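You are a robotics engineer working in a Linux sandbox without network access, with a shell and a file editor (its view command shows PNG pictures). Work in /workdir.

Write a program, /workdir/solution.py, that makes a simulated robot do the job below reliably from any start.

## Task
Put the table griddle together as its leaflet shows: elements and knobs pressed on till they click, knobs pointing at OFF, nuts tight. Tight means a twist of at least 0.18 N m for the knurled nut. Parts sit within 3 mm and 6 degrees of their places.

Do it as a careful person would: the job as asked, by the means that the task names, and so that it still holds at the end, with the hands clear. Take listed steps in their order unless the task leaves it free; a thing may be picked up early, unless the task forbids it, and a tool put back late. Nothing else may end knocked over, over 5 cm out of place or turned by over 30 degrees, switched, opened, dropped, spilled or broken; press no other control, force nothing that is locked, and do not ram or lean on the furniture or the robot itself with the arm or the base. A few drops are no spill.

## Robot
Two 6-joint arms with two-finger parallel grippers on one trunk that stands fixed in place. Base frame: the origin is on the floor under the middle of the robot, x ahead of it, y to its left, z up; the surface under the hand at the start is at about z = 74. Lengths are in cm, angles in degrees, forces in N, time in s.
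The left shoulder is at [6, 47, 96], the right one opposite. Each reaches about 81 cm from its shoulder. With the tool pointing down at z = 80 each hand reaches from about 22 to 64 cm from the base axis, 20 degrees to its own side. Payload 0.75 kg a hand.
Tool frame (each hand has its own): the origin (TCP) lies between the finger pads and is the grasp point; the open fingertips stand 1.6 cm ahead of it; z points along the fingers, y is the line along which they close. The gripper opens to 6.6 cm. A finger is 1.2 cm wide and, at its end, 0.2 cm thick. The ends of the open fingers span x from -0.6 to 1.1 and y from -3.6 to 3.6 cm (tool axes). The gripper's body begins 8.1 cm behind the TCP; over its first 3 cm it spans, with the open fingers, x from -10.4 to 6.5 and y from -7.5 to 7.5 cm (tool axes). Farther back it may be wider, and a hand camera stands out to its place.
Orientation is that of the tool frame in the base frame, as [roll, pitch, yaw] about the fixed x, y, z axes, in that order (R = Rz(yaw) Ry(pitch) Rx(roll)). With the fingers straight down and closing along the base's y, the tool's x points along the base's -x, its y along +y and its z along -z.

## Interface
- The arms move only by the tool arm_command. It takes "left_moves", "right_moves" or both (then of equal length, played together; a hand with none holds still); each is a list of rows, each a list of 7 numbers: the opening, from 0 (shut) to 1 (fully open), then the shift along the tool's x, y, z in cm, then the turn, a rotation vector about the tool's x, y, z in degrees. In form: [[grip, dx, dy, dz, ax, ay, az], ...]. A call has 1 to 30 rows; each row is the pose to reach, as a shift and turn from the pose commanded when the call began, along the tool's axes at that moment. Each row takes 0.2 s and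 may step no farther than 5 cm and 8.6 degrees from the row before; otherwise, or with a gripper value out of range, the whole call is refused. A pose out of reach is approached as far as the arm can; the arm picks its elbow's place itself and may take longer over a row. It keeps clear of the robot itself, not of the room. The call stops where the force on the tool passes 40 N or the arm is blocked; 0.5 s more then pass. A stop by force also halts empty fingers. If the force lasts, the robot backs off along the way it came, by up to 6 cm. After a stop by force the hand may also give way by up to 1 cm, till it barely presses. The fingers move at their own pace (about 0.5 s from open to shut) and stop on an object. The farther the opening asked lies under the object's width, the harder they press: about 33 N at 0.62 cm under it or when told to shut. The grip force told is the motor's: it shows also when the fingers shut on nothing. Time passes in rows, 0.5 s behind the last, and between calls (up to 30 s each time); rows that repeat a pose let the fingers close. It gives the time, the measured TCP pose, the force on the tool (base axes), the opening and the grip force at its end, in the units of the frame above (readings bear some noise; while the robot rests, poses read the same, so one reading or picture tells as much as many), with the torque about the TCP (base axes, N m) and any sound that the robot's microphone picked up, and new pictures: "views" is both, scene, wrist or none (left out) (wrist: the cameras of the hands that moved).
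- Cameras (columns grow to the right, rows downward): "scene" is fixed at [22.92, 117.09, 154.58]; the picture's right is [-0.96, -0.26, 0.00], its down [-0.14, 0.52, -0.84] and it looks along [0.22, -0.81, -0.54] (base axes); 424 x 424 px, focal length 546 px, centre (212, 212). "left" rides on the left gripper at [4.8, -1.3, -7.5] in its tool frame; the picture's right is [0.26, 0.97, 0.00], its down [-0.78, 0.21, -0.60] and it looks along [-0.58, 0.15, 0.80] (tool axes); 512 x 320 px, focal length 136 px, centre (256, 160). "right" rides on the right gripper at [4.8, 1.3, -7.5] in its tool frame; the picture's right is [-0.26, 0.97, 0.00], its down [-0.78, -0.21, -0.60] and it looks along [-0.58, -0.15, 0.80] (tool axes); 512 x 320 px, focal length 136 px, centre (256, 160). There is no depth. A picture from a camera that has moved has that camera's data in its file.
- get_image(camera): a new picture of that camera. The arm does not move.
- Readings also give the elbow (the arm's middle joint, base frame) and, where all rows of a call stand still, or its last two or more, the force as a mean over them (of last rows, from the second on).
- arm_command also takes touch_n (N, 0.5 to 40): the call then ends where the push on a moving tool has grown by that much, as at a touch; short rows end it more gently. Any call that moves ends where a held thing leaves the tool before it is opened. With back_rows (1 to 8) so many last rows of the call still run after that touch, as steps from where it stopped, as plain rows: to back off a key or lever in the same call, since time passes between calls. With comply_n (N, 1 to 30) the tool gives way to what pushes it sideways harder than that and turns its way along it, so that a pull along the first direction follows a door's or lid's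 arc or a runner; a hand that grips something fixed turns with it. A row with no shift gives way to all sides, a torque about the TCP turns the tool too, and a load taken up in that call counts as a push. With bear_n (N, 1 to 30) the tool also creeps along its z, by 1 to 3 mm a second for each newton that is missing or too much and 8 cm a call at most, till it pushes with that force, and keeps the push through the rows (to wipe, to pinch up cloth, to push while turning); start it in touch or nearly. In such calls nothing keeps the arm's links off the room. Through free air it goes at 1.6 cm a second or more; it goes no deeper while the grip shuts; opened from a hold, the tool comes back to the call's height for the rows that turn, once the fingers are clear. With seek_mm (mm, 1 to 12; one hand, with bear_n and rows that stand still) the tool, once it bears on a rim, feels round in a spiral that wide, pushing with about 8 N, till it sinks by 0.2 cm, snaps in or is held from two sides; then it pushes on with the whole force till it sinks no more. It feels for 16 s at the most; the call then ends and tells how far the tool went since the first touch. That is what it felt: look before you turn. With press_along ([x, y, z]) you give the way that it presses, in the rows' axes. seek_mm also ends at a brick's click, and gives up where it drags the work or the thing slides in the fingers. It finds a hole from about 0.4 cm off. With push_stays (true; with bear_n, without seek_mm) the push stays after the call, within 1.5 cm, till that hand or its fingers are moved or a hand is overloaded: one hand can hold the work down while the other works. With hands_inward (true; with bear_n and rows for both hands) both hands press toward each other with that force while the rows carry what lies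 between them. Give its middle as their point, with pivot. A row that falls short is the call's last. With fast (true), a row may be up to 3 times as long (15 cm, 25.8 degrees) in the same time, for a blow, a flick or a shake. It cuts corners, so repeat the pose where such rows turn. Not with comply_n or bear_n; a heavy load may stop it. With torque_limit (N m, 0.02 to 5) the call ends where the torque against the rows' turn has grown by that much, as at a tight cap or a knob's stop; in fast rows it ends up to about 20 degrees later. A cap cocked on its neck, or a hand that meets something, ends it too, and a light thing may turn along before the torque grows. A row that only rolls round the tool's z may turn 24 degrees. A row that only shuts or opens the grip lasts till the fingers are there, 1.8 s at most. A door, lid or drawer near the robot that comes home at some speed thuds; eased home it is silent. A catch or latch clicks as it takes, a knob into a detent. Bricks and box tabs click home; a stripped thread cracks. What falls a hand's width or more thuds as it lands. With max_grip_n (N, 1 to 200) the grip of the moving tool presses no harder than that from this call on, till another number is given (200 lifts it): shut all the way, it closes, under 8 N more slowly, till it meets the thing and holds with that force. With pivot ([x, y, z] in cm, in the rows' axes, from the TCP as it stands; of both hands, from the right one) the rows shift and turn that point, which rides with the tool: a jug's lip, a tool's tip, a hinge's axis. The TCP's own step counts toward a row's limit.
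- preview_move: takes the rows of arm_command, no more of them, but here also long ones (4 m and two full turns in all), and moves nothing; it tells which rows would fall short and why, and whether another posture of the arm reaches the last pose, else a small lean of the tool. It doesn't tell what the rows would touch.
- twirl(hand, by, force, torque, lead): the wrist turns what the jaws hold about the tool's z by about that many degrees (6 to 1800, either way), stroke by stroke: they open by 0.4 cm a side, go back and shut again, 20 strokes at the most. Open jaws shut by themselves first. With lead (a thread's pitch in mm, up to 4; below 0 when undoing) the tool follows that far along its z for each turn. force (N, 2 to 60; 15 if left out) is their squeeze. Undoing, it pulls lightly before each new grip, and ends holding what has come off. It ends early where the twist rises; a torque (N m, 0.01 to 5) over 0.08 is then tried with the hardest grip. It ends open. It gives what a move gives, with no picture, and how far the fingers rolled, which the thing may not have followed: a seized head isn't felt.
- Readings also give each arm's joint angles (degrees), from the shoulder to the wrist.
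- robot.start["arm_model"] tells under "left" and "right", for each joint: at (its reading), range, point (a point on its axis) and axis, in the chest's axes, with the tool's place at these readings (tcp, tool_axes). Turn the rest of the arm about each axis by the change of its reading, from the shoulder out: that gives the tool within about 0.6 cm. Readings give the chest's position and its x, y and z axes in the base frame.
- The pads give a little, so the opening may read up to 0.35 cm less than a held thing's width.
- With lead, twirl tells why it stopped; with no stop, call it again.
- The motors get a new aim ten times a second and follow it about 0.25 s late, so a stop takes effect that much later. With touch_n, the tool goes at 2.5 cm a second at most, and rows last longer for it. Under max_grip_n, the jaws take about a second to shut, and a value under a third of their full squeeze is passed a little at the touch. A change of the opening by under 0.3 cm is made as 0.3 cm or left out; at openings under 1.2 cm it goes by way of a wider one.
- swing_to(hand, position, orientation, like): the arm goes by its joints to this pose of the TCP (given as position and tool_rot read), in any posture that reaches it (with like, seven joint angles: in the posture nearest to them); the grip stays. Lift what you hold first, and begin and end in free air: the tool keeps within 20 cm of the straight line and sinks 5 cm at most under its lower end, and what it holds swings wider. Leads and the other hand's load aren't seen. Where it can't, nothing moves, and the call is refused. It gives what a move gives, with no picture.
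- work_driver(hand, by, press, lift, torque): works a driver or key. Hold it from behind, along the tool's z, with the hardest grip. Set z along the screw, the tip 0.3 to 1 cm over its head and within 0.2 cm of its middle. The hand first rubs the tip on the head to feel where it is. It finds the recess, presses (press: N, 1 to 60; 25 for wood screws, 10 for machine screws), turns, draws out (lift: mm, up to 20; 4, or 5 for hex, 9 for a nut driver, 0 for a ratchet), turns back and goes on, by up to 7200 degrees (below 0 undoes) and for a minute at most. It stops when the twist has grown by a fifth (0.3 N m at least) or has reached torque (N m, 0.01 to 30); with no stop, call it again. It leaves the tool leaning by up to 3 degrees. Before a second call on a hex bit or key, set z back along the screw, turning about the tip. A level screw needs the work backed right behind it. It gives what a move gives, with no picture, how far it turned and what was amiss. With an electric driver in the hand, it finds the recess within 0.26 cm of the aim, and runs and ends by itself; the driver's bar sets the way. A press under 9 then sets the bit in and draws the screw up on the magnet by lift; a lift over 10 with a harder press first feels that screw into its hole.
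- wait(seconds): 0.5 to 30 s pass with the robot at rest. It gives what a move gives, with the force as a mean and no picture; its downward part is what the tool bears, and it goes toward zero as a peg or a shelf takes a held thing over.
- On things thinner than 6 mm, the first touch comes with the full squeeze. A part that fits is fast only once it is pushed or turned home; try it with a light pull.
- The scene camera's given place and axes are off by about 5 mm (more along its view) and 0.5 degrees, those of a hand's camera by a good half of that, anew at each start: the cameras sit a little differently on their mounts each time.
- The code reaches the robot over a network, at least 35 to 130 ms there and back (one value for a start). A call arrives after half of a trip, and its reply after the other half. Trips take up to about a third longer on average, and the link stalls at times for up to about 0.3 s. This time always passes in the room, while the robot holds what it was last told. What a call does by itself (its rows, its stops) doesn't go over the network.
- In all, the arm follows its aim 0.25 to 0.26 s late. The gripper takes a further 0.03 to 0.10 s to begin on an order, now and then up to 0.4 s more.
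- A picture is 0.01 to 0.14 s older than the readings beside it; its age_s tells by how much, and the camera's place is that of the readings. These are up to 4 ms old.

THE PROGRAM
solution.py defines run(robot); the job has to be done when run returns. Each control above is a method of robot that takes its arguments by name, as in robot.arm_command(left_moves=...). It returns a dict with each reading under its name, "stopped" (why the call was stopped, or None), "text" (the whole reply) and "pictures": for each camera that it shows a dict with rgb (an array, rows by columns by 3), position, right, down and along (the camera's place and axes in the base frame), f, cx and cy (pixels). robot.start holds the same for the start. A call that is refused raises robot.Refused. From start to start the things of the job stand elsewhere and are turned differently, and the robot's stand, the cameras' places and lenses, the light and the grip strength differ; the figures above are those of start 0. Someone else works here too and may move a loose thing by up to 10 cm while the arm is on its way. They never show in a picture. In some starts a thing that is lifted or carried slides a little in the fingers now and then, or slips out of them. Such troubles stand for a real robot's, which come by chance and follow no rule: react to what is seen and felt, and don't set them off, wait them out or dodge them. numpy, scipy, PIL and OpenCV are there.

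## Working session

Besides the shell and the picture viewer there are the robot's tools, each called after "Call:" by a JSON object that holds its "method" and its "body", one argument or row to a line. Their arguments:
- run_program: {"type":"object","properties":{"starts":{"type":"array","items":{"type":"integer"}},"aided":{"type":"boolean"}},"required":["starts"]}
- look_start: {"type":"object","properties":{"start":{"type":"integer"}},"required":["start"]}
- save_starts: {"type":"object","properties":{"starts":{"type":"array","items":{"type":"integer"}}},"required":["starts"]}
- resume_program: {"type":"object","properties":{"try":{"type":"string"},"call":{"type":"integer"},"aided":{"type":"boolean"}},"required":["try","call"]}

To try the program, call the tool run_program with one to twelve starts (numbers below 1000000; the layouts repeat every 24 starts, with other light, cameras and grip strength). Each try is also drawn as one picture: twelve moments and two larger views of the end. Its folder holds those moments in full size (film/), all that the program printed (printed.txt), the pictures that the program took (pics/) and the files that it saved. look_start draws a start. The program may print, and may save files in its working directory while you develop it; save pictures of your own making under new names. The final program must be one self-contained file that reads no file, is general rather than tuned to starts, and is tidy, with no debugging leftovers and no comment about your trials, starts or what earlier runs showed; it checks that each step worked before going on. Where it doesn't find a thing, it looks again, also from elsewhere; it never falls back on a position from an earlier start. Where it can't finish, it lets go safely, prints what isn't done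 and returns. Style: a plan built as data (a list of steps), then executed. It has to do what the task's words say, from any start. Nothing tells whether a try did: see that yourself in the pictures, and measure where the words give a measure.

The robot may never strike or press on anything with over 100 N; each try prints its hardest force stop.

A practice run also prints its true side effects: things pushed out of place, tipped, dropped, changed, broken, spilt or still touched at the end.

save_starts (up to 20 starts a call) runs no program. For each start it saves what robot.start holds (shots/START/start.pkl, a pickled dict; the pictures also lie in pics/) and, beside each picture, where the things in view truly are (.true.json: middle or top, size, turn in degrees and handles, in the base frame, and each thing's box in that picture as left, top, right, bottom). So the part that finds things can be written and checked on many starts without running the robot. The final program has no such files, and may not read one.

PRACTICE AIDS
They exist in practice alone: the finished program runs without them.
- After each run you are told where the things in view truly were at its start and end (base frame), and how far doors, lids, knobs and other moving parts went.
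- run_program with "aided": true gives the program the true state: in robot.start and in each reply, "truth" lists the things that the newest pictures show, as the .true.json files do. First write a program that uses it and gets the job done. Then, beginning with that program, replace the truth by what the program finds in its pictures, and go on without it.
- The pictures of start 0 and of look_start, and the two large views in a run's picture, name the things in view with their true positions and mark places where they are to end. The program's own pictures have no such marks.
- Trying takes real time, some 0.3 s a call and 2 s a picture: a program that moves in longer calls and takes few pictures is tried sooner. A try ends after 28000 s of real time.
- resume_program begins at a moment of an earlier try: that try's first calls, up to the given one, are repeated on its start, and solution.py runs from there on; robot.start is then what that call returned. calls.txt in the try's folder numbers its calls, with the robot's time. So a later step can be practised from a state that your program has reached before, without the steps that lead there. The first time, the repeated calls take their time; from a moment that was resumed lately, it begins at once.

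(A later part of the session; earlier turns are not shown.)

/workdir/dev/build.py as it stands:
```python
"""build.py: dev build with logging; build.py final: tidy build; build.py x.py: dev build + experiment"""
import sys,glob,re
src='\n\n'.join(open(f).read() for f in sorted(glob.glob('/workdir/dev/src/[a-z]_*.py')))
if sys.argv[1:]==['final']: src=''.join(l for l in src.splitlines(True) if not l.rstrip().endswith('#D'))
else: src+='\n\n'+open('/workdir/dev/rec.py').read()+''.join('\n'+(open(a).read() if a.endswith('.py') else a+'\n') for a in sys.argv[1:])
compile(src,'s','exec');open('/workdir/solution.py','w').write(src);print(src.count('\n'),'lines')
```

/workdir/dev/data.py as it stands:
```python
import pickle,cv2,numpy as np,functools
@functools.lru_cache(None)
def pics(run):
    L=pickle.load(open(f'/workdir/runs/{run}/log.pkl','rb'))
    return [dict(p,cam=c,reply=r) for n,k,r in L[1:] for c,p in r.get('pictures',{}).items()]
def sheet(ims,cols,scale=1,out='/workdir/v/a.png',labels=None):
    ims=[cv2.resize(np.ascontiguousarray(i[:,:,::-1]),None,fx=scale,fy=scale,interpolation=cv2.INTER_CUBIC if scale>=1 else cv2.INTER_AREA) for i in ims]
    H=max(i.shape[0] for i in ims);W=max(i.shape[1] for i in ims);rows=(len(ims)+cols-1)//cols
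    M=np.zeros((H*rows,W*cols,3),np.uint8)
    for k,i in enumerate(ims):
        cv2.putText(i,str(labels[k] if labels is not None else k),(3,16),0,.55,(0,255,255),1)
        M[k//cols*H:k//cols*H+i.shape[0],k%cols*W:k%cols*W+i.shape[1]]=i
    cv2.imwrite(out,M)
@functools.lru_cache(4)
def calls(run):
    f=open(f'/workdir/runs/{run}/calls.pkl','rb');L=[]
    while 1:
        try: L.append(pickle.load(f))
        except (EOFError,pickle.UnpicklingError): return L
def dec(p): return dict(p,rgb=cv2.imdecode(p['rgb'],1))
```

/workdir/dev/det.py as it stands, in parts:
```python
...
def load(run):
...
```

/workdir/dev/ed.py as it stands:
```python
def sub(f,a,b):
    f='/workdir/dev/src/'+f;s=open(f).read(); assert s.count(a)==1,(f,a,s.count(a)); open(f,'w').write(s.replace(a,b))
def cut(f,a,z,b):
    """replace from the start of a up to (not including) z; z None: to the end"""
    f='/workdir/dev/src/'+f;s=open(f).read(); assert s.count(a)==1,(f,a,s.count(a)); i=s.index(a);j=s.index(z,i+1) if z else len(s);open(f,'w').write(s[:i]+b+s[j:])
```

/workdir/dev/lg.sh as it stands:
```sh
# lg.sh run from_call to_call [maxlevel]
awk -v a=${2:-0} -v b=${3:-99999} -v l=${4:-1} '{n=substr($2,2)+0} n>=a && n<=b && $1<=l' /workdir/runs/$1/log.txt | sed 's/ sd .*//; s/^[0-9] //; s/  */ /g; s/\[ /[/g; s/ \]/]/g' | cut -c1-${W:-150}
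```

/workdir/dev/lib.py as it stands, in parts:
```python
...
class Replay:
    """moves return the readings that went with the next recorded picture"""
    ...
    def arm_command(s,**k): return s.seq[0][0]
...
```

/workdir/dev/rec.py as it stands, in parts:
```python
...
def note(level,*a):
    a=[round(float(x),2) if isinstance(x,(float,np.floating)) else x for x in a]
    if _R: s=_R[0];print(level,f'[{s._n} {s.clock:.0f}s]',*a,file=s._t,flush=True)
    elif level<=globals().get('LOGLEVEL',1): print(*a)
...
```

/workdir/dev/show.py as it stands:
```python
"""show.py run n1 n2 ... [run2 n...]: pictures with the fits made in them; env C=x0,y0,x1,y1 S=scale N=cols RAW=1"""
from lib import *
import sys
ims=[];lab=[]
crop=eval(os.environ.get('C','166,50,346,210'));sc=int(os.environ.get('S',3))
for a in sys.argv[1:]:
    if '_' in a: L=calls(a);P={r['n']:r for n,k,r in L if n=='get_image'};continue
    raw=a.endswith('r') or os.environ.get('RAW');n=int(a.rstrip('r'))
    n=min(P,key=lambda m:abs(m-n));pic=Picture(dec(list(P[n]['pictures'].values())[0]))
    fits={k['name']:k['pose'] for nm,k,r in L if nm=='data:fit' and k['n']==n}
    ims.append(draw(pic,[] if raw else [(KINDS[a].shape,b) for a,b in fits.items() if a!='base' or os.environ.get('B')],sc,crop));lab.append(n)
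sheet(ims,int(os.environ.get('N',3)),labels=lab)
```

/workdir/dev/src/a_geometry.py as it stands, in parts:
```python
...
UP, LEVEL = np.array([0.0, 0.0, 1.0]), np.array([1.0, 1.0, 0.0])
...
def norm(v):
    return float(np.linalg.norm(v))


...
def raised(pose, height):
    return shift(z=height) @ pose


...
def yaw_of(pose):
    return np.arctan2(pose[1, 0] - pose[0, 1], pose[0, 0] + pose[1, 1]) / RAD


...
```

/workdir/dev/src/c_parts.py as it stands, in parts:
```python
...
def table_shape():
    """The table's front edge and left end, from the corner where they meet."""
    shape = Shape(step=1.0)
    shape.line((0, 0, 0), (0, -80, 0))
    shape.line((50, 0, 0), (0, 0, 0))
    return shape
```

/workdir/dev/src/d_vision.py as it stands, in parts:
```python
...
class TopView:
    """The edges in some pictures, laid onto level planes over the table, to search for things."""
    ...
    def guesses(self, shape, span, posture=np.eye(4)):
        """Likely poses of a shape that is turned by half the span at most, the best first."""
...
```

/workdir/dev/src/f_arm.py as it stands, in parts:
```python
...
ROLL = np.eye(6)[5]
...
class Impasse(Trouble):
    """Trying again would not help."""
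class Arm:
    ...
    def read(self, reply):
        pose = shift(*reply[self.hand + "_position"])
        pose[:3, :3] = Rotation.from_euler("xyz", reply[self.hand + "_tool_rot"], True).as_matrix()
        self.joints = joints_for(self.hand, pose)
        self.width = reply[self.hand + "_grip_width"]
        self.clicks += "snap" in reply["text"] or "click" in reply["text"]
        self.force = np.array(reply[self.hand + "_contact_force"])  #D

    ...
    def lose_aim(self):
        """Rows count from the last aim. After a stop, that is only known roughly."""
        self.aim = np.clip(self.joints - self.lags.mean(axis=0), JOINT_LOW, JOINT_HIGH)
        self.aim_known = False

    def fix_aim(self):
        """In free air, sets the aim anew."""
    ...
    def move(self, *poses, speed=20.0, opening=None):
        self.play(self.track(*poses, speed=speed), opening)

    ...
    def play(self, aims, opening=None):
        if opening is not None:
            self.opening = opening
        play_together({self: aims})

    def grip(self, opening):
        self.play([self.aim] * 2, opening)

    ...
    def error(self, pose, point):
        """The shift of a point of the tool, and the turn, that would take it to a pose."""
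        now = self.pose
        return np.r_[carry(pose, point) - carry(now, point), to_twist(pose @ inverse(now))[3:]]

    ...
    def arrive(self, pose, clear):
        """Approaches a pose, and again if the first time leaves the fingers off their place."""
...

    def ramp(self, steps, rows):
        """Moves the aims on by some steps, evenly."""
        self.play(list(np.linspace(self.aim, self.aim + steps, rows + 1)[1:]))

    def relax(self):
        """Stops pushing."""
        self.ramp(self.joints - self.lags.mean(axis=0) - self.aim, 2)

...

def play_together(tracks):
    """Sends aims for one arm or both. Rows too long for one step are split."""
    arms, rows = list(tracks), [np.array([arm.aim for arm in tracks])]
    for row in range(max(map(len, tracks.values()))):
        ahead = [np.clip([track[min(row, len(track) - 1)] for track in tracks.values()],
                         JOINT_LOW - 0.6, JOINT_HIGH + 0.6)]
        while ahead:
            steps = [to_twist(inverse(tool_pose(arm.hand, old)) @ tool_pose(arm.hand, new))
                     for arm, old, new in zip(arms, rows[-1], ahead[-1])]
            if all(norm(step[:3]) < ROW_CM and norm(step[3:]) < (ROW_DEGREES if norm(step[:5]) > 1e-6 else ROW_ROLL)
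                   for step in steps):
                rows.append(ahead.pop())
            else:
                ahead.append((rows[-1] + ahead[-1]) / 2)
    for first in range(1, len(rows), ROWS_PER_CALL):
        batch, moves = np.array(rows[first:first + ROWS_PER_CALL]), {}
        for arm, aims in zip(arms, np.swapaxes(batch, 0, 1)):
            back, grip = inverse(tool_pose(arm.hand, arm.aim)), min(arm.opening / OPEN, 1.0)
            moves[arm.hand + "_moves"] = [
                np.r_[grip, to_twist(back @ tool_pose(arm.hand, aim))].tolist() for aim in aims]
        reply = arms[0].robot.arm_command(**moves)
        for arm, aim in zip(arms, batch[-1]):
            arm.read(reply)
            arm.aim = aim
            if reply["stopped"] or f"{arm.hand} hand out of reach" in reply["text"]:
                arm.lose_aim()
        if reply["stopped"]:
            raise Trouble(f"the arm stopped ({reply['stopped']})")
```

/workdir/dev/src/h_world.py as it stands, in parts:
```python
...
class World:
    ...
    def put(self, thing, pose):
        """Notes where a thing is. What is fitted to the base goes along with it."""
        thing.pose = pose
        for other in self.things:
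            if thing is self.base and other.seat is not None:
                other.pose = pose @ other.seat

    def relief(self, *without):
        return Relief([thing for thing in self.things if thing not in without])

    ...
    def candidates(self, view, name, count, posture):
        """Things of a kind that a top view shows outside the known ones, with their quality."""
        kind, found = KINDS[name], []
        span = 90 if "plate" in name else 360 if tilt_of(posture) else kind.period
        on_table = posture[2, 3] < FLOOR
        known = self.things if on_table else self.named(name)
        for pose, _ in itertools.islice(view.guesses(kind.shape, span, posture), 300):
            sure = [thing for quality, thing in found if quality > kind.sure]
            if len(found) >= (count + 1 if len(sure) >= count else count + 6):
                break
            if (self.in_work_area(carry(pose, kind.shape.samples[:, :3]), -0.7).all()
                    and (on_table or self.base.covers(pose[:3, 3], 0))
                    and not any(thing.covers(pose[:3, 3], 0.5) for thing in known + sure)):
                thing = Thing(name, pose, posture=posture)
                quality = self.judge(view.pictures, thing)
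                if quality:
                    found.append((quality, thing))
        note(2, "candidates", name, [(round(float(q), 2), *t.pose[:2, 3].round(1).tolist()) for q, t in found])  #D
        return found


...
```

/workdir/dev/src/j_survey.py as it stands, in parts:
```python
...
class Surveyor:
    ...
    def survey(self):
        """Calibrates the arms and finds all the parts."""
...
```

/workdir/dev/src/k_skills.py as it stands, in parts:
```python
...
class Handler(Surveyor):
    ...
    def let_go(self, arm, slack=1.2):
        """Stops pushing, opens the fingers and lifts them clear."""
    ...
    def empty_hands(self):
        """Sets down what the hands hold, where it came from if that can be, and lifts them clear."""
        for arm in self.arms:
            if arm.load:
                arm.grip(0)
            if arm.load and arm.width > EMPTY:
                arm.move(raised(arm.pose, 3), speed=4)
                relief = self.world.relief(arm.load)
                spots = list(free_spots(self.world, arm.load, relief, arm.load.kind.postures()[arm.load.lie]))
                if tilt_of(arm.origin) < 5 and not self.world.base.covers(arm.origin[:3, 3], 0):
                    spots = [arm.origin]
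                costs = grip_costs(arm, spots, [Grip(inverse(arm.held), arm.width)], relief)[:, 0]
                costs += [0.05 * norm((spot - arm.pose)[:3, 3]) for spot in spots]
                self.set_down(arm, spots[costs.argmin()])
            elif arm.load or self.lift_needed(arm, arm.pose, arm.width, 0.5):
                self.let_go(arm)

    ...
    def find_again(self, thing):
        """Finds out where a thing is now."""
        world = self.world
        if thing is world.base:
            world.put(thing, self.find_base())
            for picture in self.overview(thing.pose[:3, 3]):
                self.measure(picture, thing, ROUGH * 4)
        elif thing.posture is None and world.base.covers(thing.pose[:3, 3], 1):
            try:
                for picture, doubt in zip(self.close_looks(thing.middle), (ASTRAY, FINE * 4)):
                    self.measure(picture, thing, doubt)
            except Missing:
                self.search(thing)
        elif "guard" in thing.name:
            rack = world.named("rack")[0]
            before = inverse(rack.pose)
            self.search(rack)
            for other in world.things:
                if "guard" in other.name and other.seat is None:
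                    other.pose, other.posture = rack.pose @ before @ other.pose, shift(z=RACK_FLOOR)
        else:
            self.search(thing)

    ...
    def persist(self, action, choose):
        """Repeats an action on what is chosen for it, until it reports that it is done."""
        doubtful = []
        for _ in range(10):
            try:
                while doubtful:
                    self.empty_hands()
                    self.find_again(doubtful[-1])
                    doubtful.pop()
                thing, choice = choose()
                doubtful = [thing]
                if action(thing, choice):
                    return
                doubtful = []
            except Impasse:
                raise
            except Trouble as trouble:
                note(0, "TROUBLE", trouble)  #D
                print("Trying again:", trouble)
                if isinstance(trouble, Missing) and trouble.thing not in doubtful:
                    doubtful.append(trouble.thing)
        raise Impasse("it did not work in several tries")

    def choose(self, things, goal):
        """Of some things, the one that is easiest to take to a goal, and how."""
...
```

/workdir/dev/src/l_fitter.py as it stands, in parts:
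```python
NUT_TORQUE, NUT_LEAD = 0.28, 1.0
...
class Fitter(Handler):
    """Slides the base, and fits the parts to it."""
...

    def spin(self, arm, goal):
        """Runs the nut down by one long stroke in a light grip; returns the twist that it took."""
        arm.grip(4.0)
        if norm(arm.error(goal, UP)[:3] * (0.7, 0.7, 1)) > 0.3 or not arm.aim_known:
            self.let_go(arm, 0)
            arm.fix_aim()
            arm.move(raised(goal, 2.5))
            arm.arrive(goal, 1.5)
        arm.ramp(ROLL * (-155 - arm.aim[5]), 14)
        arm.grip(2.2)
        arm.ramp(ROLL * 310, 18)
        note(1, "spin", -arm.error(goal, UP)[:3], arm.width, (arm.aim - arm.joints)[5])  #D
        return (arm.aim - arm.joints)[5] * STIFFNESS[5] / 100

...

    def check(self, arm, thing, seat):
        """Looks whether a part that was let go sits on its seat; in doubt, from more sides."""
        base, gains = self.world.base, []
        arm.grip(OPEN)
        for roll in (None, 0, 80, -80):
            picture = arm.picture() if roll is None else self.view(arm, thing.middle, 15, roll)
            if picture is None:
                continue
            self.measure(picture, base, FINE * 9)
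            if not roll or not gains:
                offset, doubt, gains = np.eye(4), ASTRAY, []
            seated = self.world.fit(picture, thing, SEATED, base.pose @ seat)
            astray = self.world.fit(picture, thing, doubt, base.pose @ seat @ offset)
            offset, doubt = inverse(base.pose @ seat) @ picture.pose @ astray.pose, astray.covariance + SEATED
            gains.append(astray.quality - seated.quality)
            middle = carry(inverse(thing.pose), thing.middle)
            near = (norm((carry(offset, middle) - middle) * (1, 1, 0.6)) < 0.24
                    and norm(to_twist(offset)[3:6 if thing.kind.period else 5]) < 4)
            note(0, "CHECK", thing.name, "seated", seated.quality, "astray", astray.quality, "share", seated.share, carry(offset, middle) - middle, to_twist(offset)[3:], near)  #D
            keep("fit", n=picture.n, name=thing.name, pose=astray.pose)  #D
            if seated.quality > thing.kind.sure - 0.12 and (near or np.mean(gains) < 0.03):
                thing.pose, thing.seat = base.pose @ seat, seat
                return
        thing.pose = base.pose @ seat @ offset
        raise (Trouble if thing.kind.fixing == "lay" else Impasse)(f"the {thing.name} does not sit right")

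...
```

View /workdir/v/b.png

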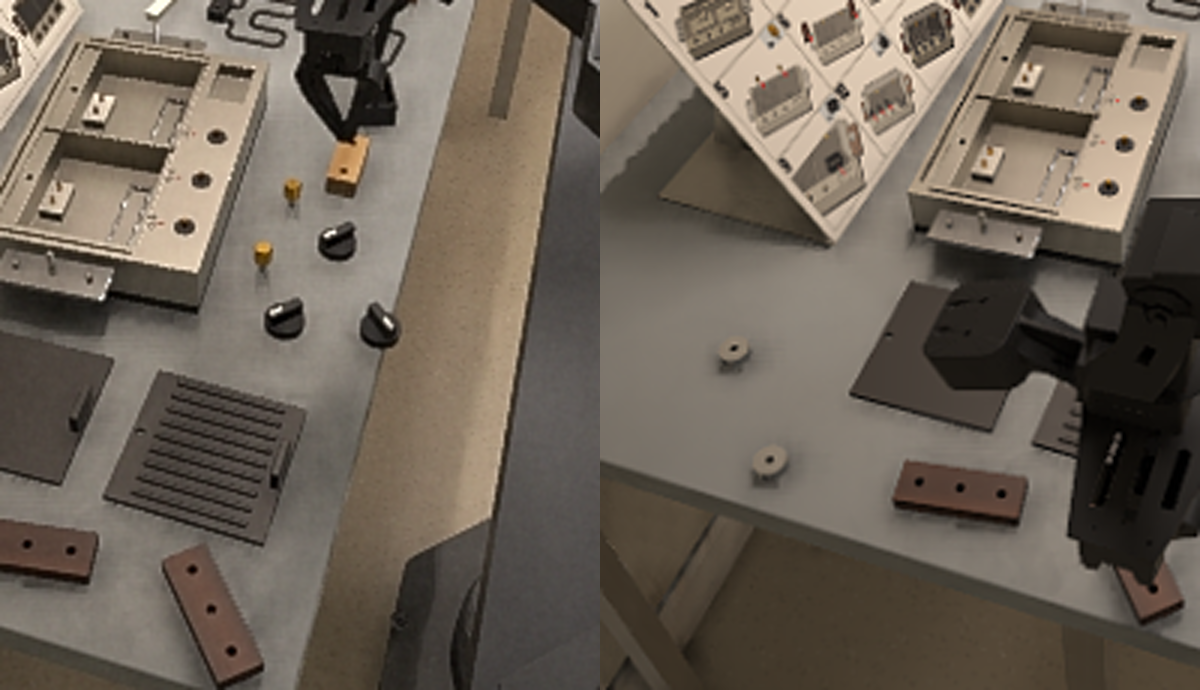

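```bash
cd /workdir/dev; cat ed.py; cat > e1.py <<'EOF'
from ed import *
sub('h_world','kind.shape.samples[:, :3]), -0.7).all()','kind.shape.samples[:, :3]), -2.4).all()')
sub('h_world','''    def relief(self, *without):''','''    def settle(self):
        """Levels the poses: a hand's camera sees heights and tilts as they suit that hand alone."""
        for thing in self.things:
            self.put(thing, thing.resting_pose)

    def relief(self, *without):''')
sub('k_skills','''                thing, choice = choose()
''','''                self.world.settle()
                thing, choice = choose()
''')
sub('k_skills','''                relief = self.world.relief(arm.load)
''','''                self.world.settle()
                relief = self.world.relief(arm.load)
''')
sub('l_fitter','''        world = self.world
        end, then =''','''        world = self.world
        world.settle()
        end, then =''')
sub('f_arm','''    def ramp(self, steps, rows):
        """Moves the aims on by some steps, evenly."""
        self.play(list(np.linspace(self.aim, self.aim + steps, rows + 1)[1:]))
''','''    def ramp(self, steps, rows, **options):
        """Moves the aims on by some steps, evenly."""
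        play_together({self: np.linspace(self.aim, self.aim + steps, rows + 1)[1:]}, **options)
''')
sub('f_arm','def play_together(tracks):','def play_together(tracks, **options):')
sub('f_arm','arm_command(**moves)','arm_command(**moves, **options)')
cut('l_fitter','    def spin(self, arm, goal):','    def check(self','''    def wind_back(self, arm, goal, roll):
        """Opens the fingers around the nut, and rolls the wrist back for a stroke."""
        arm.grip(4.0)
        if norm(arm.error(goal, UP)[:3]) > 0.43 or not arm.aim_known:
            self.let_go(arm, 0)
            arm.fix_aim()
            arm.move(raised(goal, 2.5))
            arm.arrive(goal, 1.5)
        arm.ramp(ROLL * (roll - arm.aim[5]), 14)

    def spin(self, arm, goal):
        """Runs the nut down by one long stroke in a light grip; returns whether it ran freely."""
        self.wind_back(arm, goal, -155)
        arm.grip(2.2)
        with suppress(Trouble):
            arm.ramp(ROLL * 310, 20, torque_limit=NUT_TORQUE / 2)
        note(1, "spin", -arm.error(goal, UP)[:3], arm.width, arm.joints[5], (arm.aim - arm.joints)[5])  #D
        return arm.aim_known

    def tighten(self, arm, goal):
        """Turns the nut in a hard grip; returns whether it took the full twist and hardly moved."""
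        self.wind_back(arm, goal, -60)
        reply = self.robot.twirl(hand=arm.hand, by=90, force=60, torque=NUT_TORQUE, lead=NUT_LEAD)
        arm.read(reply)
        arm.lose_aim()
        arm.opening = arm.width
        note(1, "twirl", -arm.error(goal, UP)[:3], arm.width, reply["fingers rolled"], reply["stopped"])  #D
        return "torque" in (reply["stopped"] or "") and reply["fingers rolled"] < 45

    def screw(self, arm, goal):
        """Spins the nut down and tightens it."""
        arm.relax()
        arm.load.pose, arm.load = arm.pose @ arm.held, None
        for stroke in range(16):
            with suppress(Trouble):
                if (not self.spin(arm, goal) and stroke > 3 or stroke > 7) and self.tighten(arm, goal):
                    return
        raise Impasse("the nut does not get tight")

''')
EOF
python e1.py && python build.py
```

```text
def sub(f,a,b):
    f='/workdir/dev/src/'+f;s=open(f).read(); assert s.count(a)==1,(f,a,s.count(a)); open(f,'w').write(s.replace(a,b))
def cut(f,a,z,b):
    """replace from the start of a up to (not including) z; z None: to the end"""
    f='/workdir/dev/src/'+f;s=open(f).read(); assert s.count(a)==1,(f,a,s.count(a)); i=s.index(a);j=s.index(z,i+1) if z else len(s);open(f,'w').write(s[:i]+b+s[j:])Traceback (most recent call last):
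  File "/workdir/dev/e1.py", line 2, in <module>
    sub('h_world','kind.shape.samples[:, :3]), -0.7).all()','kind.shape.samples[:, :3]), -2.4).all()')
    ~~~^^^^^^^^^^^^^^^^^^^^^^^^^^^^^^^^^^^^^^^^^^^^^^^^^^^^^^^^^^^^^^^^^^^^^^^^^^^^^^^^^^^^^^^^^^^^^^^
  File "/workdir/dev/ed.py", line 2, in sub
    f='/workdir/dev/src/'+f;s=open(f).read(); assert s.count(a)==1,(f,a,s.count(a)); open(f,'w').write(s.replace(a,b))
                              ~~~~^^^
FileNotFoundError: [Errno 2] No such file or directory: '/workdir/dev/src/h_world'
```

```bash
cd /workdir/dev; sed -i "s#f='/workdir/dev/src/'+f;#f='/workdir/dev/src/'+f.removesuffix('.py')+'.py';#" ed.py; python e1.py && python build.py
```

```text
2442 lines
```

Call:
{"method": "run_program", "body": {
  "starts": [44,45,46,47]
}}

```text
start 44: the program ran to its end; ended at 390 s after 247 calls; force stops 0; side effects: tg knob0 on the floor; tg pin block was pushed out of place; picture: runs/027_start44/film.png
truly, at the start (base frame, cm): griddle base middle [56.1, -6.2, 77.5], turned -99.0 degrees; long splash guard middle [53.3, -41.9, 77.7], turned -4.0 degrees; grease cup middle [34.8, -20.2, 75.4], turned -52.0 degrees; ceramic rest middle [59.6, -30.9, 74.6], turned -82.0 degrees; ribbed plate middle [38.8, 22.0, 75.3], turned -91.0 degrees; lock pin middle [30.8, -7.8, 75.5], turned 122.0 degrees; side handle middle [41.1, 33.8, 74.7], turned 58.0 degrees; short splash guard middle [45.4, -44.5, 77.7], turned -4.0 degrees; ceramic rest middle [66.7, -36.0, 74.6], turned -167.0 degrees; flat plate middle [55.2, 22.6, 75.3], turned -89.0 degrees; lock pin middle [32.3, 9.8, 75.5], turned -4.0 degrees; side handle middle [75.6, 29.2, 74.7], turned -97.0 degrees; short splash guard middle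 [60.8, -45.7, 77.7], turned -4.0 degrees; heating element middle [38.5, -31.4, 74.7], turned -89.0 degrees; knurled nut middle [55.9, 35.7, 74.6], turned 120.0 degrees; heating element middle [51.9, -31.2, 74.7], turned -90.0 degrees
truly, at the end (base frame, cm): griddle base middle [56.1, -6.2, 77.5], turned -99.0 degrees; long splash guard middle [53.3, -41.9, 77.7], turned -4.0 degrees; grease cup middle [39.9, -22.7, 75.4], turned -56.0 degrees; ceramic rest middle [59.6, -30.9, 74.6], turned -82.0 degrees; ribbed plate middle [38.8, 22.0, 75.3], turned -91.0 degrees; lock pin middle [30.8, -7.8, 75.5], turned 122.0 degrees; side handle middle [41.1, 33.8, 74.7], turned 58.0 degrees; short splash guard middle [45.4, -44.5, 77.7], turned -4.0 degrees; ceramic rest middle [66.7, -36.0, 74.6], turned -167.0 degrees; flat plate middle [55.2, 22.6, 75.3], turned -89.0 degrees; lock pin middle [32.3, 9.8, 75.5], turned -4.0 degrees; side handle middle [75.6, 29.2, 74.7], turned -97.0 degrees; short splash guard middle [60.8, -45.7, 77.7], turned -4.0 degrees; heating element middle [38.5, -31.4, 74.7], turned -89.0 degrees; knurled nut middle [55.9, 35.7, 74.6], turned 120.0 degrees; heating element middle [51.9, -31.2, 74.7], turned -90.0 degrees
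Trying again: the grease cup is not seen where it should be
Trying again: the knob is not seen where it should be
Stopped, because the knob was not found again. Not done: draw the base within reach; fit a ceramic rest; fit a ceramic rest; fit a heating element; fit a heating element; draw the base within reach; fit a ribbed plate; fit a flat plate; fit a lock pin; fit a lock pin; fit a side handle; fit a side handle; fit a knurled nut; fit a knurled nut; fit a short guard; fit a short guard; fit a long guard; fit a grease cup; fit a knob; fit a knob; fit a knob; push the base back; put the pin block back

start 45: the program crashed; ended at 245 s after 143 calls; force stops 0; side effects: tg pin block was pushed out of place; picture: runs/027_start45/film.png
truly, at the start (base frame, cm): griddle base middle [54.3, 0.9, 77.5], turned -87.0 degrees; long splash guard middle [48.2, -37.4, 77.7], turned -3.0 degrees; grease cup middle [34.9, -16.5, 75.4], turned 110.0 degrees; ceramic rest middle [60.3, -27.2, 74.6], turned -102.0 degrees; ribbed plate middle [38.8, 27.0, 75.3], turned -91.0 degrees; lock pin middle [39.4, -0.8, 75.5], turned 91.0 degrees; side handle middle [34.7, 39.5, 74.7], turned -138.0 degrees; short splash guard middle [40.4, -40.3, 77.7], turned -3.0 degrees; ceramic rest middle [71.2, -39.1, 74.6], turned 150.0 degrees; flat plate middle [54.8, 27.0, 75.3], turned -89.0 degrees; lock pin middle [39.8, 7.6, 75.5], turned 178.0 degrees; side handle middle [48.6, 38.8, 74.7], turned -81.0 degrees; short splash guard middle [55.8, -41.0, 77.7], turned -3.0 degrees; heating element middle [38.4, -28.0, 74.7], turned 173.0 degrees; knurled nut middle [63.5, 41.0, 74.6], turned -72.0 degrees; heating element middle [50.6, -27.3, 74.7], turned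 -91.0 degrees
truly, at the end (base frame, cm): griddle base middle [54.3, 0.9, 77.5], turned -87.0 degrees; long splash guard middle [48.2, -37.4, 77.7], turned -3.0 degrees; grease cup middle [65.7, -31.8, 75.4], turned 102.0 degrees; ceramic rest middle [60.3, -27.2, 74.6], turned -102.0 degrees; ribbed plate middle [38.8, 27.0, 75.3], turned -91.0 degrees; lock pin middle [33.4, 6.3, 74.9], turned 50.0 degrees; side handle middle [34.7, 39.5, 74.7], turned -138.0 degrees; short splash guard middle [40.4, -40.3, 77.7], turned -3.0 degrees; ceramic rest middle [71.2, -39.1, 74.6], turned 150.0 degrees; flat plate middle [54.8, 27.0, 75.3], turned -89.0 degrees; lock pin middle [39.8, 7.6, 75.5], turned 178.0 degrees; side handle middle [48.6, 38.8, 74.7], turned -81.0 degrees; short splash guard middle [55.8, -41.0, 77.7], turned -3.0 degrees; heating element middle [38.4, -28.0, 74.7], turned 173.0 degrees; knurled nut middle [63.5, 41.0, 74.6], turned -72.0 degrees; heating element middle [50.6, -27.3, 74.7], turned -91.0 degrees
Trying again: the lock pin is not seen where it should be
Traceback (most recent call last):
  File "solution.py", line 2383, in run
    action(fitter, *arguments)
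    ~~~~~~^^^^^^^^^^^^^^^^^^^^
  File "solution.py", line 2185, in draw_base
    self.persist(self.hop, next_in_the_way)
    ~~~~~~~~~~~~^^^^^^^^^^^^^^^^^^^^^^^^^^^
  File "solution.py", line 1989, in persist
    self.find_again(doubtful[-1])
    ~~~~~~~~~~~~~~~^^^^^^^^^^^^^^
  File "solution.py", line 1975, in find_again
    self.search(thing)
    ~~~~~~~~~~~^^^^^^^
  File "solution.py", line 1939, in search
    postures = [raised(posture, level) for level in levels for posture in (np.eye(4), *thing.kind.toppled)]
                ~~~~~~^^^^^^^^^^^^^^^^
  File "solution.py", line 50, in raised
    return shift(z=height) @ pose
           ~~~~~~~~~~~~~~~~^~~~~~
ValueError: setting an array element with a sequence. The requested array has an inhomogeneous shape after 1 dimensions. The detected shape was (2,) + inhomogeneous part.

start 46: the program ran to its end; ended at 1376 s after 709 calls; force stops 0; side effects: tg pin block was pushed out of place; picture: runs/027_start46/film.png
truly, at the start (base frame, cm): griddle base middle [52.1, 0.6, 77.5], turned -96.0 degrees; long splash guard middle [42.0, -37.8, 77.7], turned -1.0 degrees; grease cup middle [33.9, -14.3, 75.4], turned 158.0 degrees; ceramic rest middle [71.4, -22.0, 74.6], turned 102.0 degrees; ribbed plate middle [33.4, 28.2, 75.3], turned -88.0 degrees; lock pin middle [35.8, 4.4, 75.5], turned -140.0 degrees; side handle middle [31.4, 39.7, 74.7], turned -97.0 degrees; short splash guard middle [34.3, -40.9, 77.7], turned -1.0 degrees; ceramic rest middle [60.6, -26.7, 74.6], turned -86.0 degrees; flat plate middle [50.0, 28.0, 75.3], turned -96.0 degrees; lock pin middle [26.3, -18.1, 75.5], turned -13.0 degrees; side handle middle [46.1, 38.5, 74.7], turned -90.0 degrees; short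 splash guard middle [49.7, -41.1, 77.7], turned -1.0 degrees; heating element middle [32.3, -29.1, 74.7], turned -97.0 degrees; knurled nut middle [55.0, 39.7, 74.6], turned 159.0 degrees; heating element middle [51.0, -28.1, 74.7], turned -103.0 degrees
truly, at the end (base frame, cm): griddle base middle [37.4, -7.0, 77.5], turned -71.0 degrees; long splash guard middle [42.9, -37.6, 77.7], turned -1.0 degrees; grease cup middle [62.4, -38.8, 75.4], turned -17.0 degrees; ribbed plate middle [37.2, -0.4, 80.5], turned -71.0 degrees; lock pin middle [42.4, 1.5, 79.7], turned -155.0 degrees; side handle middle [44.7, -21.3, 79.1], turned -71.0 degrees; short splash guard middle [35.2, -41.0, 77.7], turned -1.0 degrees; flat plate middle [41.5, -12.3, 80.5], turned -71.0 degrees; lock pin middle [46.7, -10.4, 79.7], turned 19.0 degrees; side handle middle [34.0, 8.7, 79.1], turned -71.0 degrees; short splash guard middle [50.5, -41.1, 76.3], turned -1.0 degrees; knurled nut middle [34.0, 8.8, 80.4], turned 64.0 degrees; knurled nut middle [44.7, -21.4, 80.4], turned 83.0 degrees; control knob middle [32.2, 17.3, 75.2], turned -48.0 degrees; control knob middle [42.0, -29.3, 75.2], turned -107.0 degrees; bun top middle [31.5, -48.6, 75.6], turned 90.0 degrees
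Trying again: the short guard did not go in
Trying again: something lies under the short guard
Trying again: something lies under the short guard
Trying again: something lies under the short guard
Trying again: something lies under the short guard
Trying again: something lies under the short guard
Trying again: something lies under the short guard
Trying again: something lies under the short guard
Trying again: something lies under the short guard
Trying again: something lies under the short guard
Stopped, because it did not work in several tries. Not done: fit a short guard; fit a short guard; fit a long guard; fit a grease cup; fit a knob; fit a knob; fit a knob; push the base back; put the pin block back

start 47: the program ran to its end; ended at 1565 s after 804 calls; force stops 0; side effects: tg pin block was pushed out of place; picture: runs/027_start47/film.png
truly, at the start (base frame, cm): griddle base middle [53.4, -1.3, 77.5], turned -90.0 degrees; long splash guard middle [45.5, -36.5, 77.7], turned 6.0 degrees; grease cup middle [38.5, -4.3, 75.4], turned -20.0 degrees; ceramic rest middle [70.2, -28.6, 74.6], turned 103.0 degrees; ribbed plate middle [32.4, 27.4, 75.3], turned -91.0 degrees; lock pin middle [40.4, -9.8, 75.5], turned 163.0 degrees; side handle middle [32.3, 40.0, 74.7], turned -95.0 degrees; short splash guard middle [38.2, -40.5, 77.7], turned 6.0 degrees; ceramic rest middle [52.9, -24.6, 74.6], turned -152.0 degrees; flat plate middle [48.7, 26.0, 75.3], turned -106.0 degrees; lock pin middle [35.8, 2.2, 75.5], turned 156.0 degrees; side handle middle [64.0, 37.7, 74.7], turned -69.0 degrees; short splash guard middle [53.5, -38.9, 77.7], turned 6.0 degrees; heating element middle [30.2, -25.9, 74.7], turned 4.0 degrees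; knurled nut middle [54.1, 39.0, 74.6], turned -121.0 degrees; heating element middle [42.7, -25.9, 74.7], turned -95.0 degrees
truly, at the end (base frame, cm): griddle base middle [36.1, -3.0, 77.5], turned -78.0 degrees; long splash guard middle [45.4, -32.5, 75.3], turned 6.0 degrees; grease cup middle [60.3, -27.5, 75.4], turned -9.0 degrees; ribbed plate middle [36.8, 3.7, 80.5], turned -78.0 degrees; lock pin middle [44.8, -7.6, 79.7], turned -84.0 degrees; short splash guard middle [35.4, 10.4, 81.5], turned -168.0 degrees; flat plate middle [39.4, -8.8, 80.5], turned -78.0 degrees; lock pin middle [42.1, 4.8, 79.7], turned 117.0 degrees; side handle middle [41.3, -18.3, 79.1], turned -78.0 degrees; short splash guard middle [40.8, -15.7, 81.5], turned 12.0 degrees; knurled nut middle [41.4, -18.2, 80.4], turned 138.0 degrees; control knob middle [60.9, 29.6, 75.2], turned 38.0 degrees; control knob middle [45.1, 37.9, 75.2], turned 72.0 degrees; bun top middle [31.5, -48.6, 75.6], turned 90.0 degrees; bun base middle [31.5, -57.0, 75.2], turned 90.0 degrees; bun top middle [39.8, -48.6, 75.6], turned 140.0 degrees
Trying again: the ceramic rest did not go in
Trying again: the long guard sticks above its seat
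Trying again: something lies under the long guard
Trying again: something lies under the long guard
Trying again: something lies under the long guard
Trying again: something lies under the long guard
Trying again: something lies under the long guard
Trying again: something lies under the long guard
Trying again: something lies under the long guard
Trying again: something lies under the long guard
Trying again: something lies under the long guard
Stopped, because it did not work in several tries. Not done: fit a long guard; fit a grease cup; fit a knob; fit a knob; fit a knob; push the base back; put the pin block back
```

```bash
cd /workdir/dev; W=210 sh lg.sh 027_start44 75 190 2 | grep -v "candidates\|roll call" | tail -42; echo; W=210 sh lg.sh 027_start45 120 190 3 | tail -18
```

```text
[77 126s] measure grease cup q 0.23 share 0.79 surprise 5.5 [1.69 2.83 0.04 -0.06 0.04 0.16]
[77 126s] TROUBLE the grease cup is not seen where it should be
[81 132s] FOUND grease cup [40.18 -23.02 73.92] 0.05
[81 132s] clear [('pin block', 6.3)]
[81 132s] pick pin block right [35.67 -12.06 74.] lean 0.0 skew 0 [48.58 38.06 92.18 4. 50.7 -41.21]
[83 135s] measure pin block q 0.83 share 1.0 surprise 1.21 [0.04 0.15 0.23 0.1 0. 0.21]
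[85 138s] measure pin block q 0.8 share 1.0 surprise 1.93 [-0.03 -0.01 0.23 0.13 0.04 -0.2]
[87 142s] gripped 2.67 of 2.76 [-0.06 0. -0. -0.02 0.01 -0.01]
[89 144s] measure pin block q 0.78 share 0.82 surprise 0.33 [-0. 0.03 -0.01 0.41 0.06 0.11]
[89 144s] set down pin block [29. -29.6 74.] -163.53
[91 151s] measure pin block q 0.79 share 0.82 surprise 0.45 [-0.01 0.01 -0.01 -0.02 0.27 0.17]
[92 154s] landed [0.16 0.11 0.08]
[97 160s] measure pin block q 0.82 share 1.0 surprise 0.55 [0.03 -0.01 0.11 -0.22 -0.07 -0.2]
[97 160s] clear [('knob', 6.6)]
[97 160s] pick knob right [37.19 -3.93 74.] lean 0.0 skew 0 [52.99 49.92 67.63 4. 63.4 -48.59]
[99 167s] measure knob q 0.73 share 1.0 surprise 0.73 [0.16 0.17 0.1 -0.02 0.11 1.16]
[101 169s] measure knob q 0.77 share 1.0 surprise 1.53 [-0.03 0.01 0.16 -0.09 -0.09 -0.81]
[104 175s] gripped 0.88 of 0.9 [-0. -0.05 -0.13 0.01 0.07 0.12]
[106 177s] measure knob q 0.8 share 0.62 surprise 0.82 [0.01 0.04 -0.01 -0.43 0.24 -0.18]
[106 177s] set down knob [32.6 -40.4 74.] -66.81
[108 182s] measure knob q 0.8 share 0.62 surprise 1.56 [0.01 0.05 -0.05 -0.8 -0.11 -1.18]
[109 186s] landed [0.15 -0.06 -0.16]
[114 191s] measure knob q 0.79 share 1.0 surprise 0.81 [0.04 -0.14 -0.13 -0.1 0.05 1.05]
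[114 191s] clear [('knob', 5.6)]
[114 191s] pick knob left [39.14 11.45 74.] lean 0.0 skew 0 [-47.27 41.91 84.22 2.1 54.97 -71.01]
[117 197s] measure knob q 0.76 share 1.0 surprise 0.62 [-0.13 0.03 -0.06 0.11 0.11 0.9]
[119 200s] measure knob q 0.75 share 1.0 surprise 0.56 [0. 0.01 -0.01 -0.13 0.16 0.28]
[121 203s] gripped 0.9 of 0.9 [0.07 -0.05 -0.08 0.06 -0.14 0.12]
[123 205s] measure knob q 0.76 share 0.59 surprise 0.77 [-0.02 0. -0.04 -0.48 -0.04 -0.12]
[123 205s] set down knob [27.8 12.4 74.] -149.23
[125 210s] measure knob q 0.79 share 0.59 surprise 0.8 [-0.02 0.01 -0.02 0.95 0.12 0.34]
[126 213s] landed [-0.01 -0.07 -0.05]
[129 217s] SAID arm_command ['heard: thud']
[131 218s] measure knob q 0.13 share 1.0 surprise 1.42 [0.09 0.28 0.2 -0.08 0.39 0.89]
[131 218s] TROUBLE the knob is not seen where it should be
[140 235s] close look knob 0.0 [26.9 -22.41]
[145 246s] close look knob 0.0 [47.42 17.32]
[168 276s] close look knob 0.0 [76.46 -31.23]
[172 283s] close look knob 0.0 [77.22 -33.87]
[174 287s] close look knob 0.0 [26.07 -43.7]

[126 216s] measure knob q 0.79 share 1.0 surprise 0.39 [0.16 0.07 0.02 -0.04 -0.06 0.56]
[127 219s] approach [0.03 0.02 0.11 0.08 -0.02 -0.12] lag [-0.11 0.26 0.22 -0.17 -0.13 -0.07] F [0.7 -0.3 1.8]
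[128 219s] measure knob q 0.76 share 1.0 surprise 0.54 [-0.02 0.02 0.05 -0.01 -0.08 -0.22]
[129 221s] approach [0.08 0.15 0.02 0.23 -0.07 -0.04] lag [-0.2 0.23 0.13 -0.38 -0.12 0.02] F [0.1 -1.1 2.1]
[130 222s] gripped 0.87 of 0.9 [0.13 -0.03 -0.04 0.11 -0.1 0.04]
[132 224s] measure knob q 0.77 share 0.56 surprise 0.92 [0.03 0.01 -0.03 -0.17 -0.08 0.59]
[132 224s] set down knob [32.6 16. 74.] -2.82
[134 227s] measure knob q 0.82 share 0.57 surprise 0.69 [0.02 0. -0.04 -0.02 -0.08 0.1]
[134 227s] roll call ribbed plate [(0.87, 0.42, 17)]
[134 227s] roll call knob [(0.8, 0.24, 17)]
[134 227s] roll call lock pin [(0.0, 0.0, 21)]
[135 231s] approach [0.06 0.04 0.02 0.13 -0.02 0.05] lag [-0.18 -0.44 0.25 0.01 0.25 0.11] F [-4.5 4.4 13.]
[135 231s] landed [-0.06 -0.04 -0.02]
[140 236s] measure knob q 0.82 share 1.0 surprise 0.63 [-0.01 0.07 0.07 -0.26 -0.28 -0.13]
[140 236s] clear [('lock pin', 6.5)]
[140 236s] pick lock pin right [38.63 -0.93 74.] lean 6.0 skew 0 [54.89 51.8 62.66 0.45 57.24 -25.33]
[143 245s] measure lock pin q 0.23 share 1.0 surprise 1.97 [0.74 0.9 0.07 -0.04 -0.01 -0.06]
[143 245s] TROUBLE the lock pin is not seen where it should be
```

```bash
cd /workdir/runs; for r in 02[4-7]_*; do echo -n "$r "; grep -h "corner" $r/log.txt | cut -d' ' -f4- | tr '\n' ' '; grep -h -m1 "candidates pin block" $r/log.txt | cut -d'(' -f2; done; cd ../dev; W=150 sh lg.sh 027_start45 75 190 0; S=1 N=3 python show.py 027_start45 126r 128r 132r 134r 140r 143r
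```

```text
024_start10 025_start26 corner [22.  44.4] 0.0 leaflet [ 45.6 -37.6] 3.0 0.79, 29.8, -6.3), 
025_start40 corner [27.6 39.6] 0.0 leaflet [ 48.  -42.4] 6.0 0.81, 35.6, -11.4), 
025_start42 corner [28.4 45.2] 0.0 leaflet [ 47.2 -48.8] -3.0 0.83, 36.0, -6.4), 
025_start43 corner [27.6 50. ] 0.0 leaflet [ 44.8 -36. ] -3.0 0.83, 35.5, -1.4)]
026_start44 corner [28.4 38.8] 0.0 leaflet [ 43.2 -44.8] 0.0 0.83, 35.6, -11.8), 
026_start45 corner [27.6 44.4] 0.0 leaflet [ 41.6 -46.4] -3.0 0.83, 34.7, -6.7), 
026_start46 corner [22.8 43.6] 0.0 leaflet [ 44.8 -36.8] 0.0 0.86, 29.8, -7.0), 
026_start47 corner [23.6 44.4] -1.0 leaflet [ 45.6 -35.2] 0.0 0.82, 30.8, -7.0), 
027_start44 corner [22.8 38.8] 0.0 leaflet [ 48.8 -44.8] 0.0 0.83, 35.7, -12.1), 
027_start45 corner [27.6 44.4] 0.0 leaflet [ 41.6 -46.4] -3.0 0.84, 34.8, -6.8), 
027_start46 corner [22.  43.6] 0.0 leaflet [ 45.6 -36.8] 0.0 0.87, 29.8, -7.0), 
027_start47 corner [23.6 44.4] -1.0 leaflet [ 46.4 -36.8] -3.0 0.81, 30.8, -7.0), 
[83 136s] set down grease cup [65. -32. 74.] -77.94
[91 149s] pick pin block left [34.82 -6.77 74.] lean 24.0 skew 0 [-57.97 52.98 65.39 -18.15 40.49 44.77]
[100 168s] set down pin block [66.2 23.2 74.] 77.16
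[108 183s] pick knob left [33.4 2.81 74.] lean 0.0 skew 0 [-58.84 47.6 72.36 0.82 57.88 73.56]
[116 197s] set down knob [57.8 38.8 74.] 29.06
[124 212s] pick knob left [35.66 12.8 74.] lean 0.0 skew 0 [-49.75 36.77 94.11 0.82 46.96 84.99]
[132 224s] set down knob [32.6 16. 74.] -2.82
[140 236s] pick lock pin right [38.63 -0.93 74.] lean 6.0 skew 0 [54.89 51.8 62.66 0.45 57.24 -25.33]
[143 245s] TROUBLE the lock pin is not seen where it should be
```

View /workdir/v/a.png

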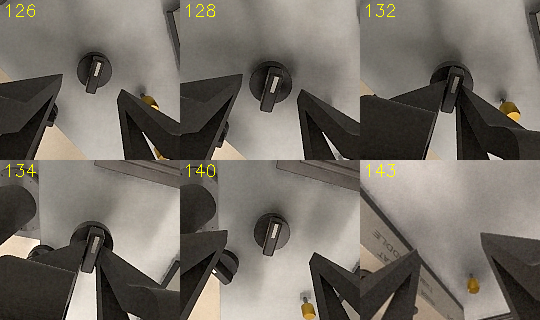

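```bash
cd /workdir/dev; C=0,0,512,320 S=1.3 N=2 python show.py 027_start45 111r 143r 2>&1 | tail -2;  grep -n "get_image" ../runs/027_start45/calls.txt | awk '$1+0>105' | head -5 | cut -c1-80; cat show.py
```

```text
                                                       ~~~^^^^^^^^^^^^^^^^^^^^^^^
ValueError: invalid literal for int() with base 10: '1.3'
108:108 183.1 s get_image
110:110 189.0 s get_image
112:112 191.4 s get_image
116:116 197.0 s get_image
118:118 203.7 s get_image
"""show.py run n1 n2 ... [run2 n...]: pictures with the fits made in them; env C=x0,y0,x1,y1 S=scale N=cols RAW=1"""
from lib import *
import sys
ims=[];lab=[]
crop=eval(os.environ.get('C','166,50,346,210'));sc=int(os.environ.get('S',3))
for a in sys.argv[1:]:
    if '_' in a: L=calls(a);P={r['n']:r for n,k,r in L if n=='get_image'};continue
    raw=a.endswith('r') or os.environ.get('RAW');n=int(a.rstrip('r'))
    n=min(P,key=lambda m:abs(m-n));pic=Picture(dec(list(P[n]['pictures'].values())[0]))
    fits={k['name']:k['pose'] for nm,k,r in L if nm=='data:fit' and k['n']==n}
    ims.append(draw(pic,[] if raw else [(KINDS[a].shape,b) for a,b in fits.items() if a!='base' or os.environ.get('B')],sc,crop));lab.append(n)
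sheet(ims,int(os.environ.get('N',3)),labels=lab)
```

```bash
cd /workdir/dev; C=0,0,512,250 S=1 N=2 python show.py 027_start45 110r 116r 126r 143r
```

```text
(no output)
```

View /workdir/v/a.png

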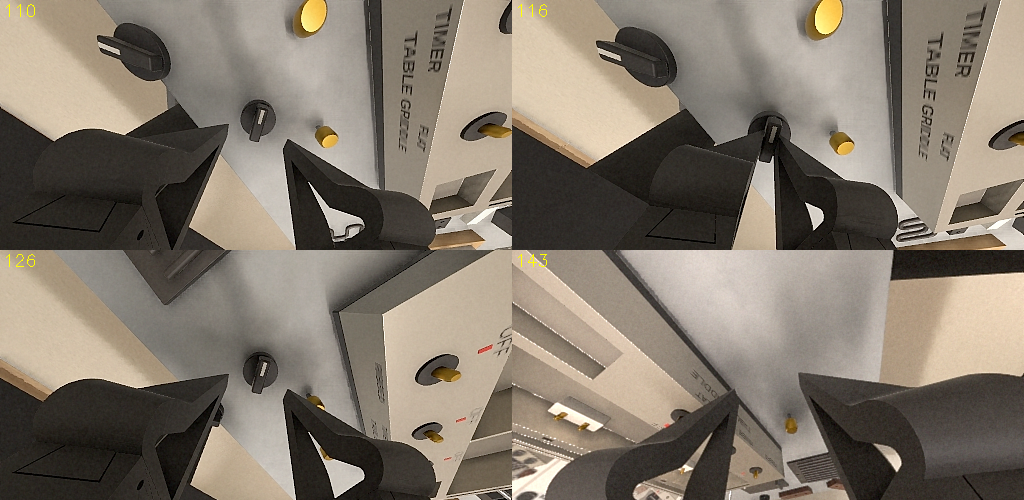

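```bash
cd /workdir/dev; cat > t4.py <<'EOF'
from lib import *
import sys
LOGLEVEL=-1
note=lambda *a:None
class Stop(Exception): pass
def fs(self,pictures):
    view=TopView(pictures, 0.8, (10, -66), (100, 75))
    G=list(itertools.islice(view.guesses(table_shape(),24),6))
    print(run,[(*p[:2,3].round(1).tolist(),round(yaw_of(p)),round(float(s),2)) for p,s in G]);raise Stop
Surveyor.find_surroundings=fs
import lib; lib.note=note
for run in sys.argv[1:]:
    try: Fitter(Replay(run)).survey()
    except Stop: pass
EOF
(timeout 280 python t4.py 027_start44 027_start45 027_start46 027_start47 026_start44 > /tmp/o1 2>&1 &  timeout 280 python t4.py 025_start26 025_start40 025_start42 025_start43 026_start45 > /tmp/o2 2>&1; wait); cat /tmp/o1 /tmp/o2 | cut -c1-220
```

```text
027_start44 [(22.8, 38.8, 0, 0.52), (28.4, 38.8, 0, 0.51), (28.4, 15.6, 0, 0.43), (28.4, 28.4, 0, 0.4), (22.8, 29.2, 0, 0.36), (28.4, 10.0, 0, 0.33)]
027_start45 [(27.6, 44.4, 0, 0.45), (21.2, 44.4, 0, 0.44), (21.2, 71.6, 0, 0.41), (21.2, 33.2, 0, 0.36), (20.4, 20.4, 0, 0.36), (27.6, 20.4, -1, 0.36)]
027_start46 [(22.0, 43.6, 0, 0.45), (19.6, 71.6, 2, 0.38), (22.8, 22.0, -2, 0.36), (22.0, 14.8, -1, 0.34), (39.6, 43.6, 1, 0.31), (22.8, 34.8, -1, 0.3)]
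027_start47 [(23.6, 44.4, -1, 0.43), (22.8, 11.6, 0, 0.4), (22.8, 20.4, 0, 0.4), (22.8, 15.6, 0, 0.39), (23.6, 71.6, 0, 0.38), (22.8, 34.0, 0, 0.37)]
026_start44 [(28.4, 38.8, 0, 0.5), (22.8, 38.8, 0, 0.47), (28.4, 15.6, 0, 0.42), (28.4, 28.4, 0, 0.39), (28.4, 9.2, 0, 0.33), (22.8, 29.2, 0, 0.33)]
025_start26 [(22.0, 44.4, 0, 0.45), (22.8, 74.0, -1, 0.43), (22.8, 70.8, -1, 0.41), (21.2, 21.2, 1, 0.39), (22.0, 35.6, 0, 0.37), (22.0, 26.8, 0, 0.34)]
025_start40 [(27.6, 39.6, 0, 0.46), (27.6, 28.4, 1, 0.35), (44.4, 39.6, 1, 0.35), (27.6, 15.6, 1, 0.34), (22.8, 71.6, 0, 0.34), (27.6, 32.4, 1, 0.33)]
025_start42 [(28.4, 45.2, 0, 0.41), (28.4, 34.0, 0, 0.35), (28.4, 21.2, 0, 0.34), (22.8, 73.2, -2, 0.34), (21.2, 44.4, 1, 0.33), (28.4, 72.4, 0, 0.32)]
025_start43 [(27.6, 50.0, 0, 0.45), (21.2, 49.2, 1, 0.37), (27.6, 38.8, 1, 0.34), (27.6, 26.8, 1, 0.33), (20.4, 45.2, 6, 0.33), (28.4, 19.6, 0, 0.32)]
026_start45 [(27.6, 44.4, 0, 0.45), (21.2, 44.4, 0, 0.42), (20.4, 71.6, 1, 0.41), (27.6, 20.4, -1, 0.36), (20.4, 20.4, 0, 0.35), (21.2, 33.2, 0, 0.34)]
```

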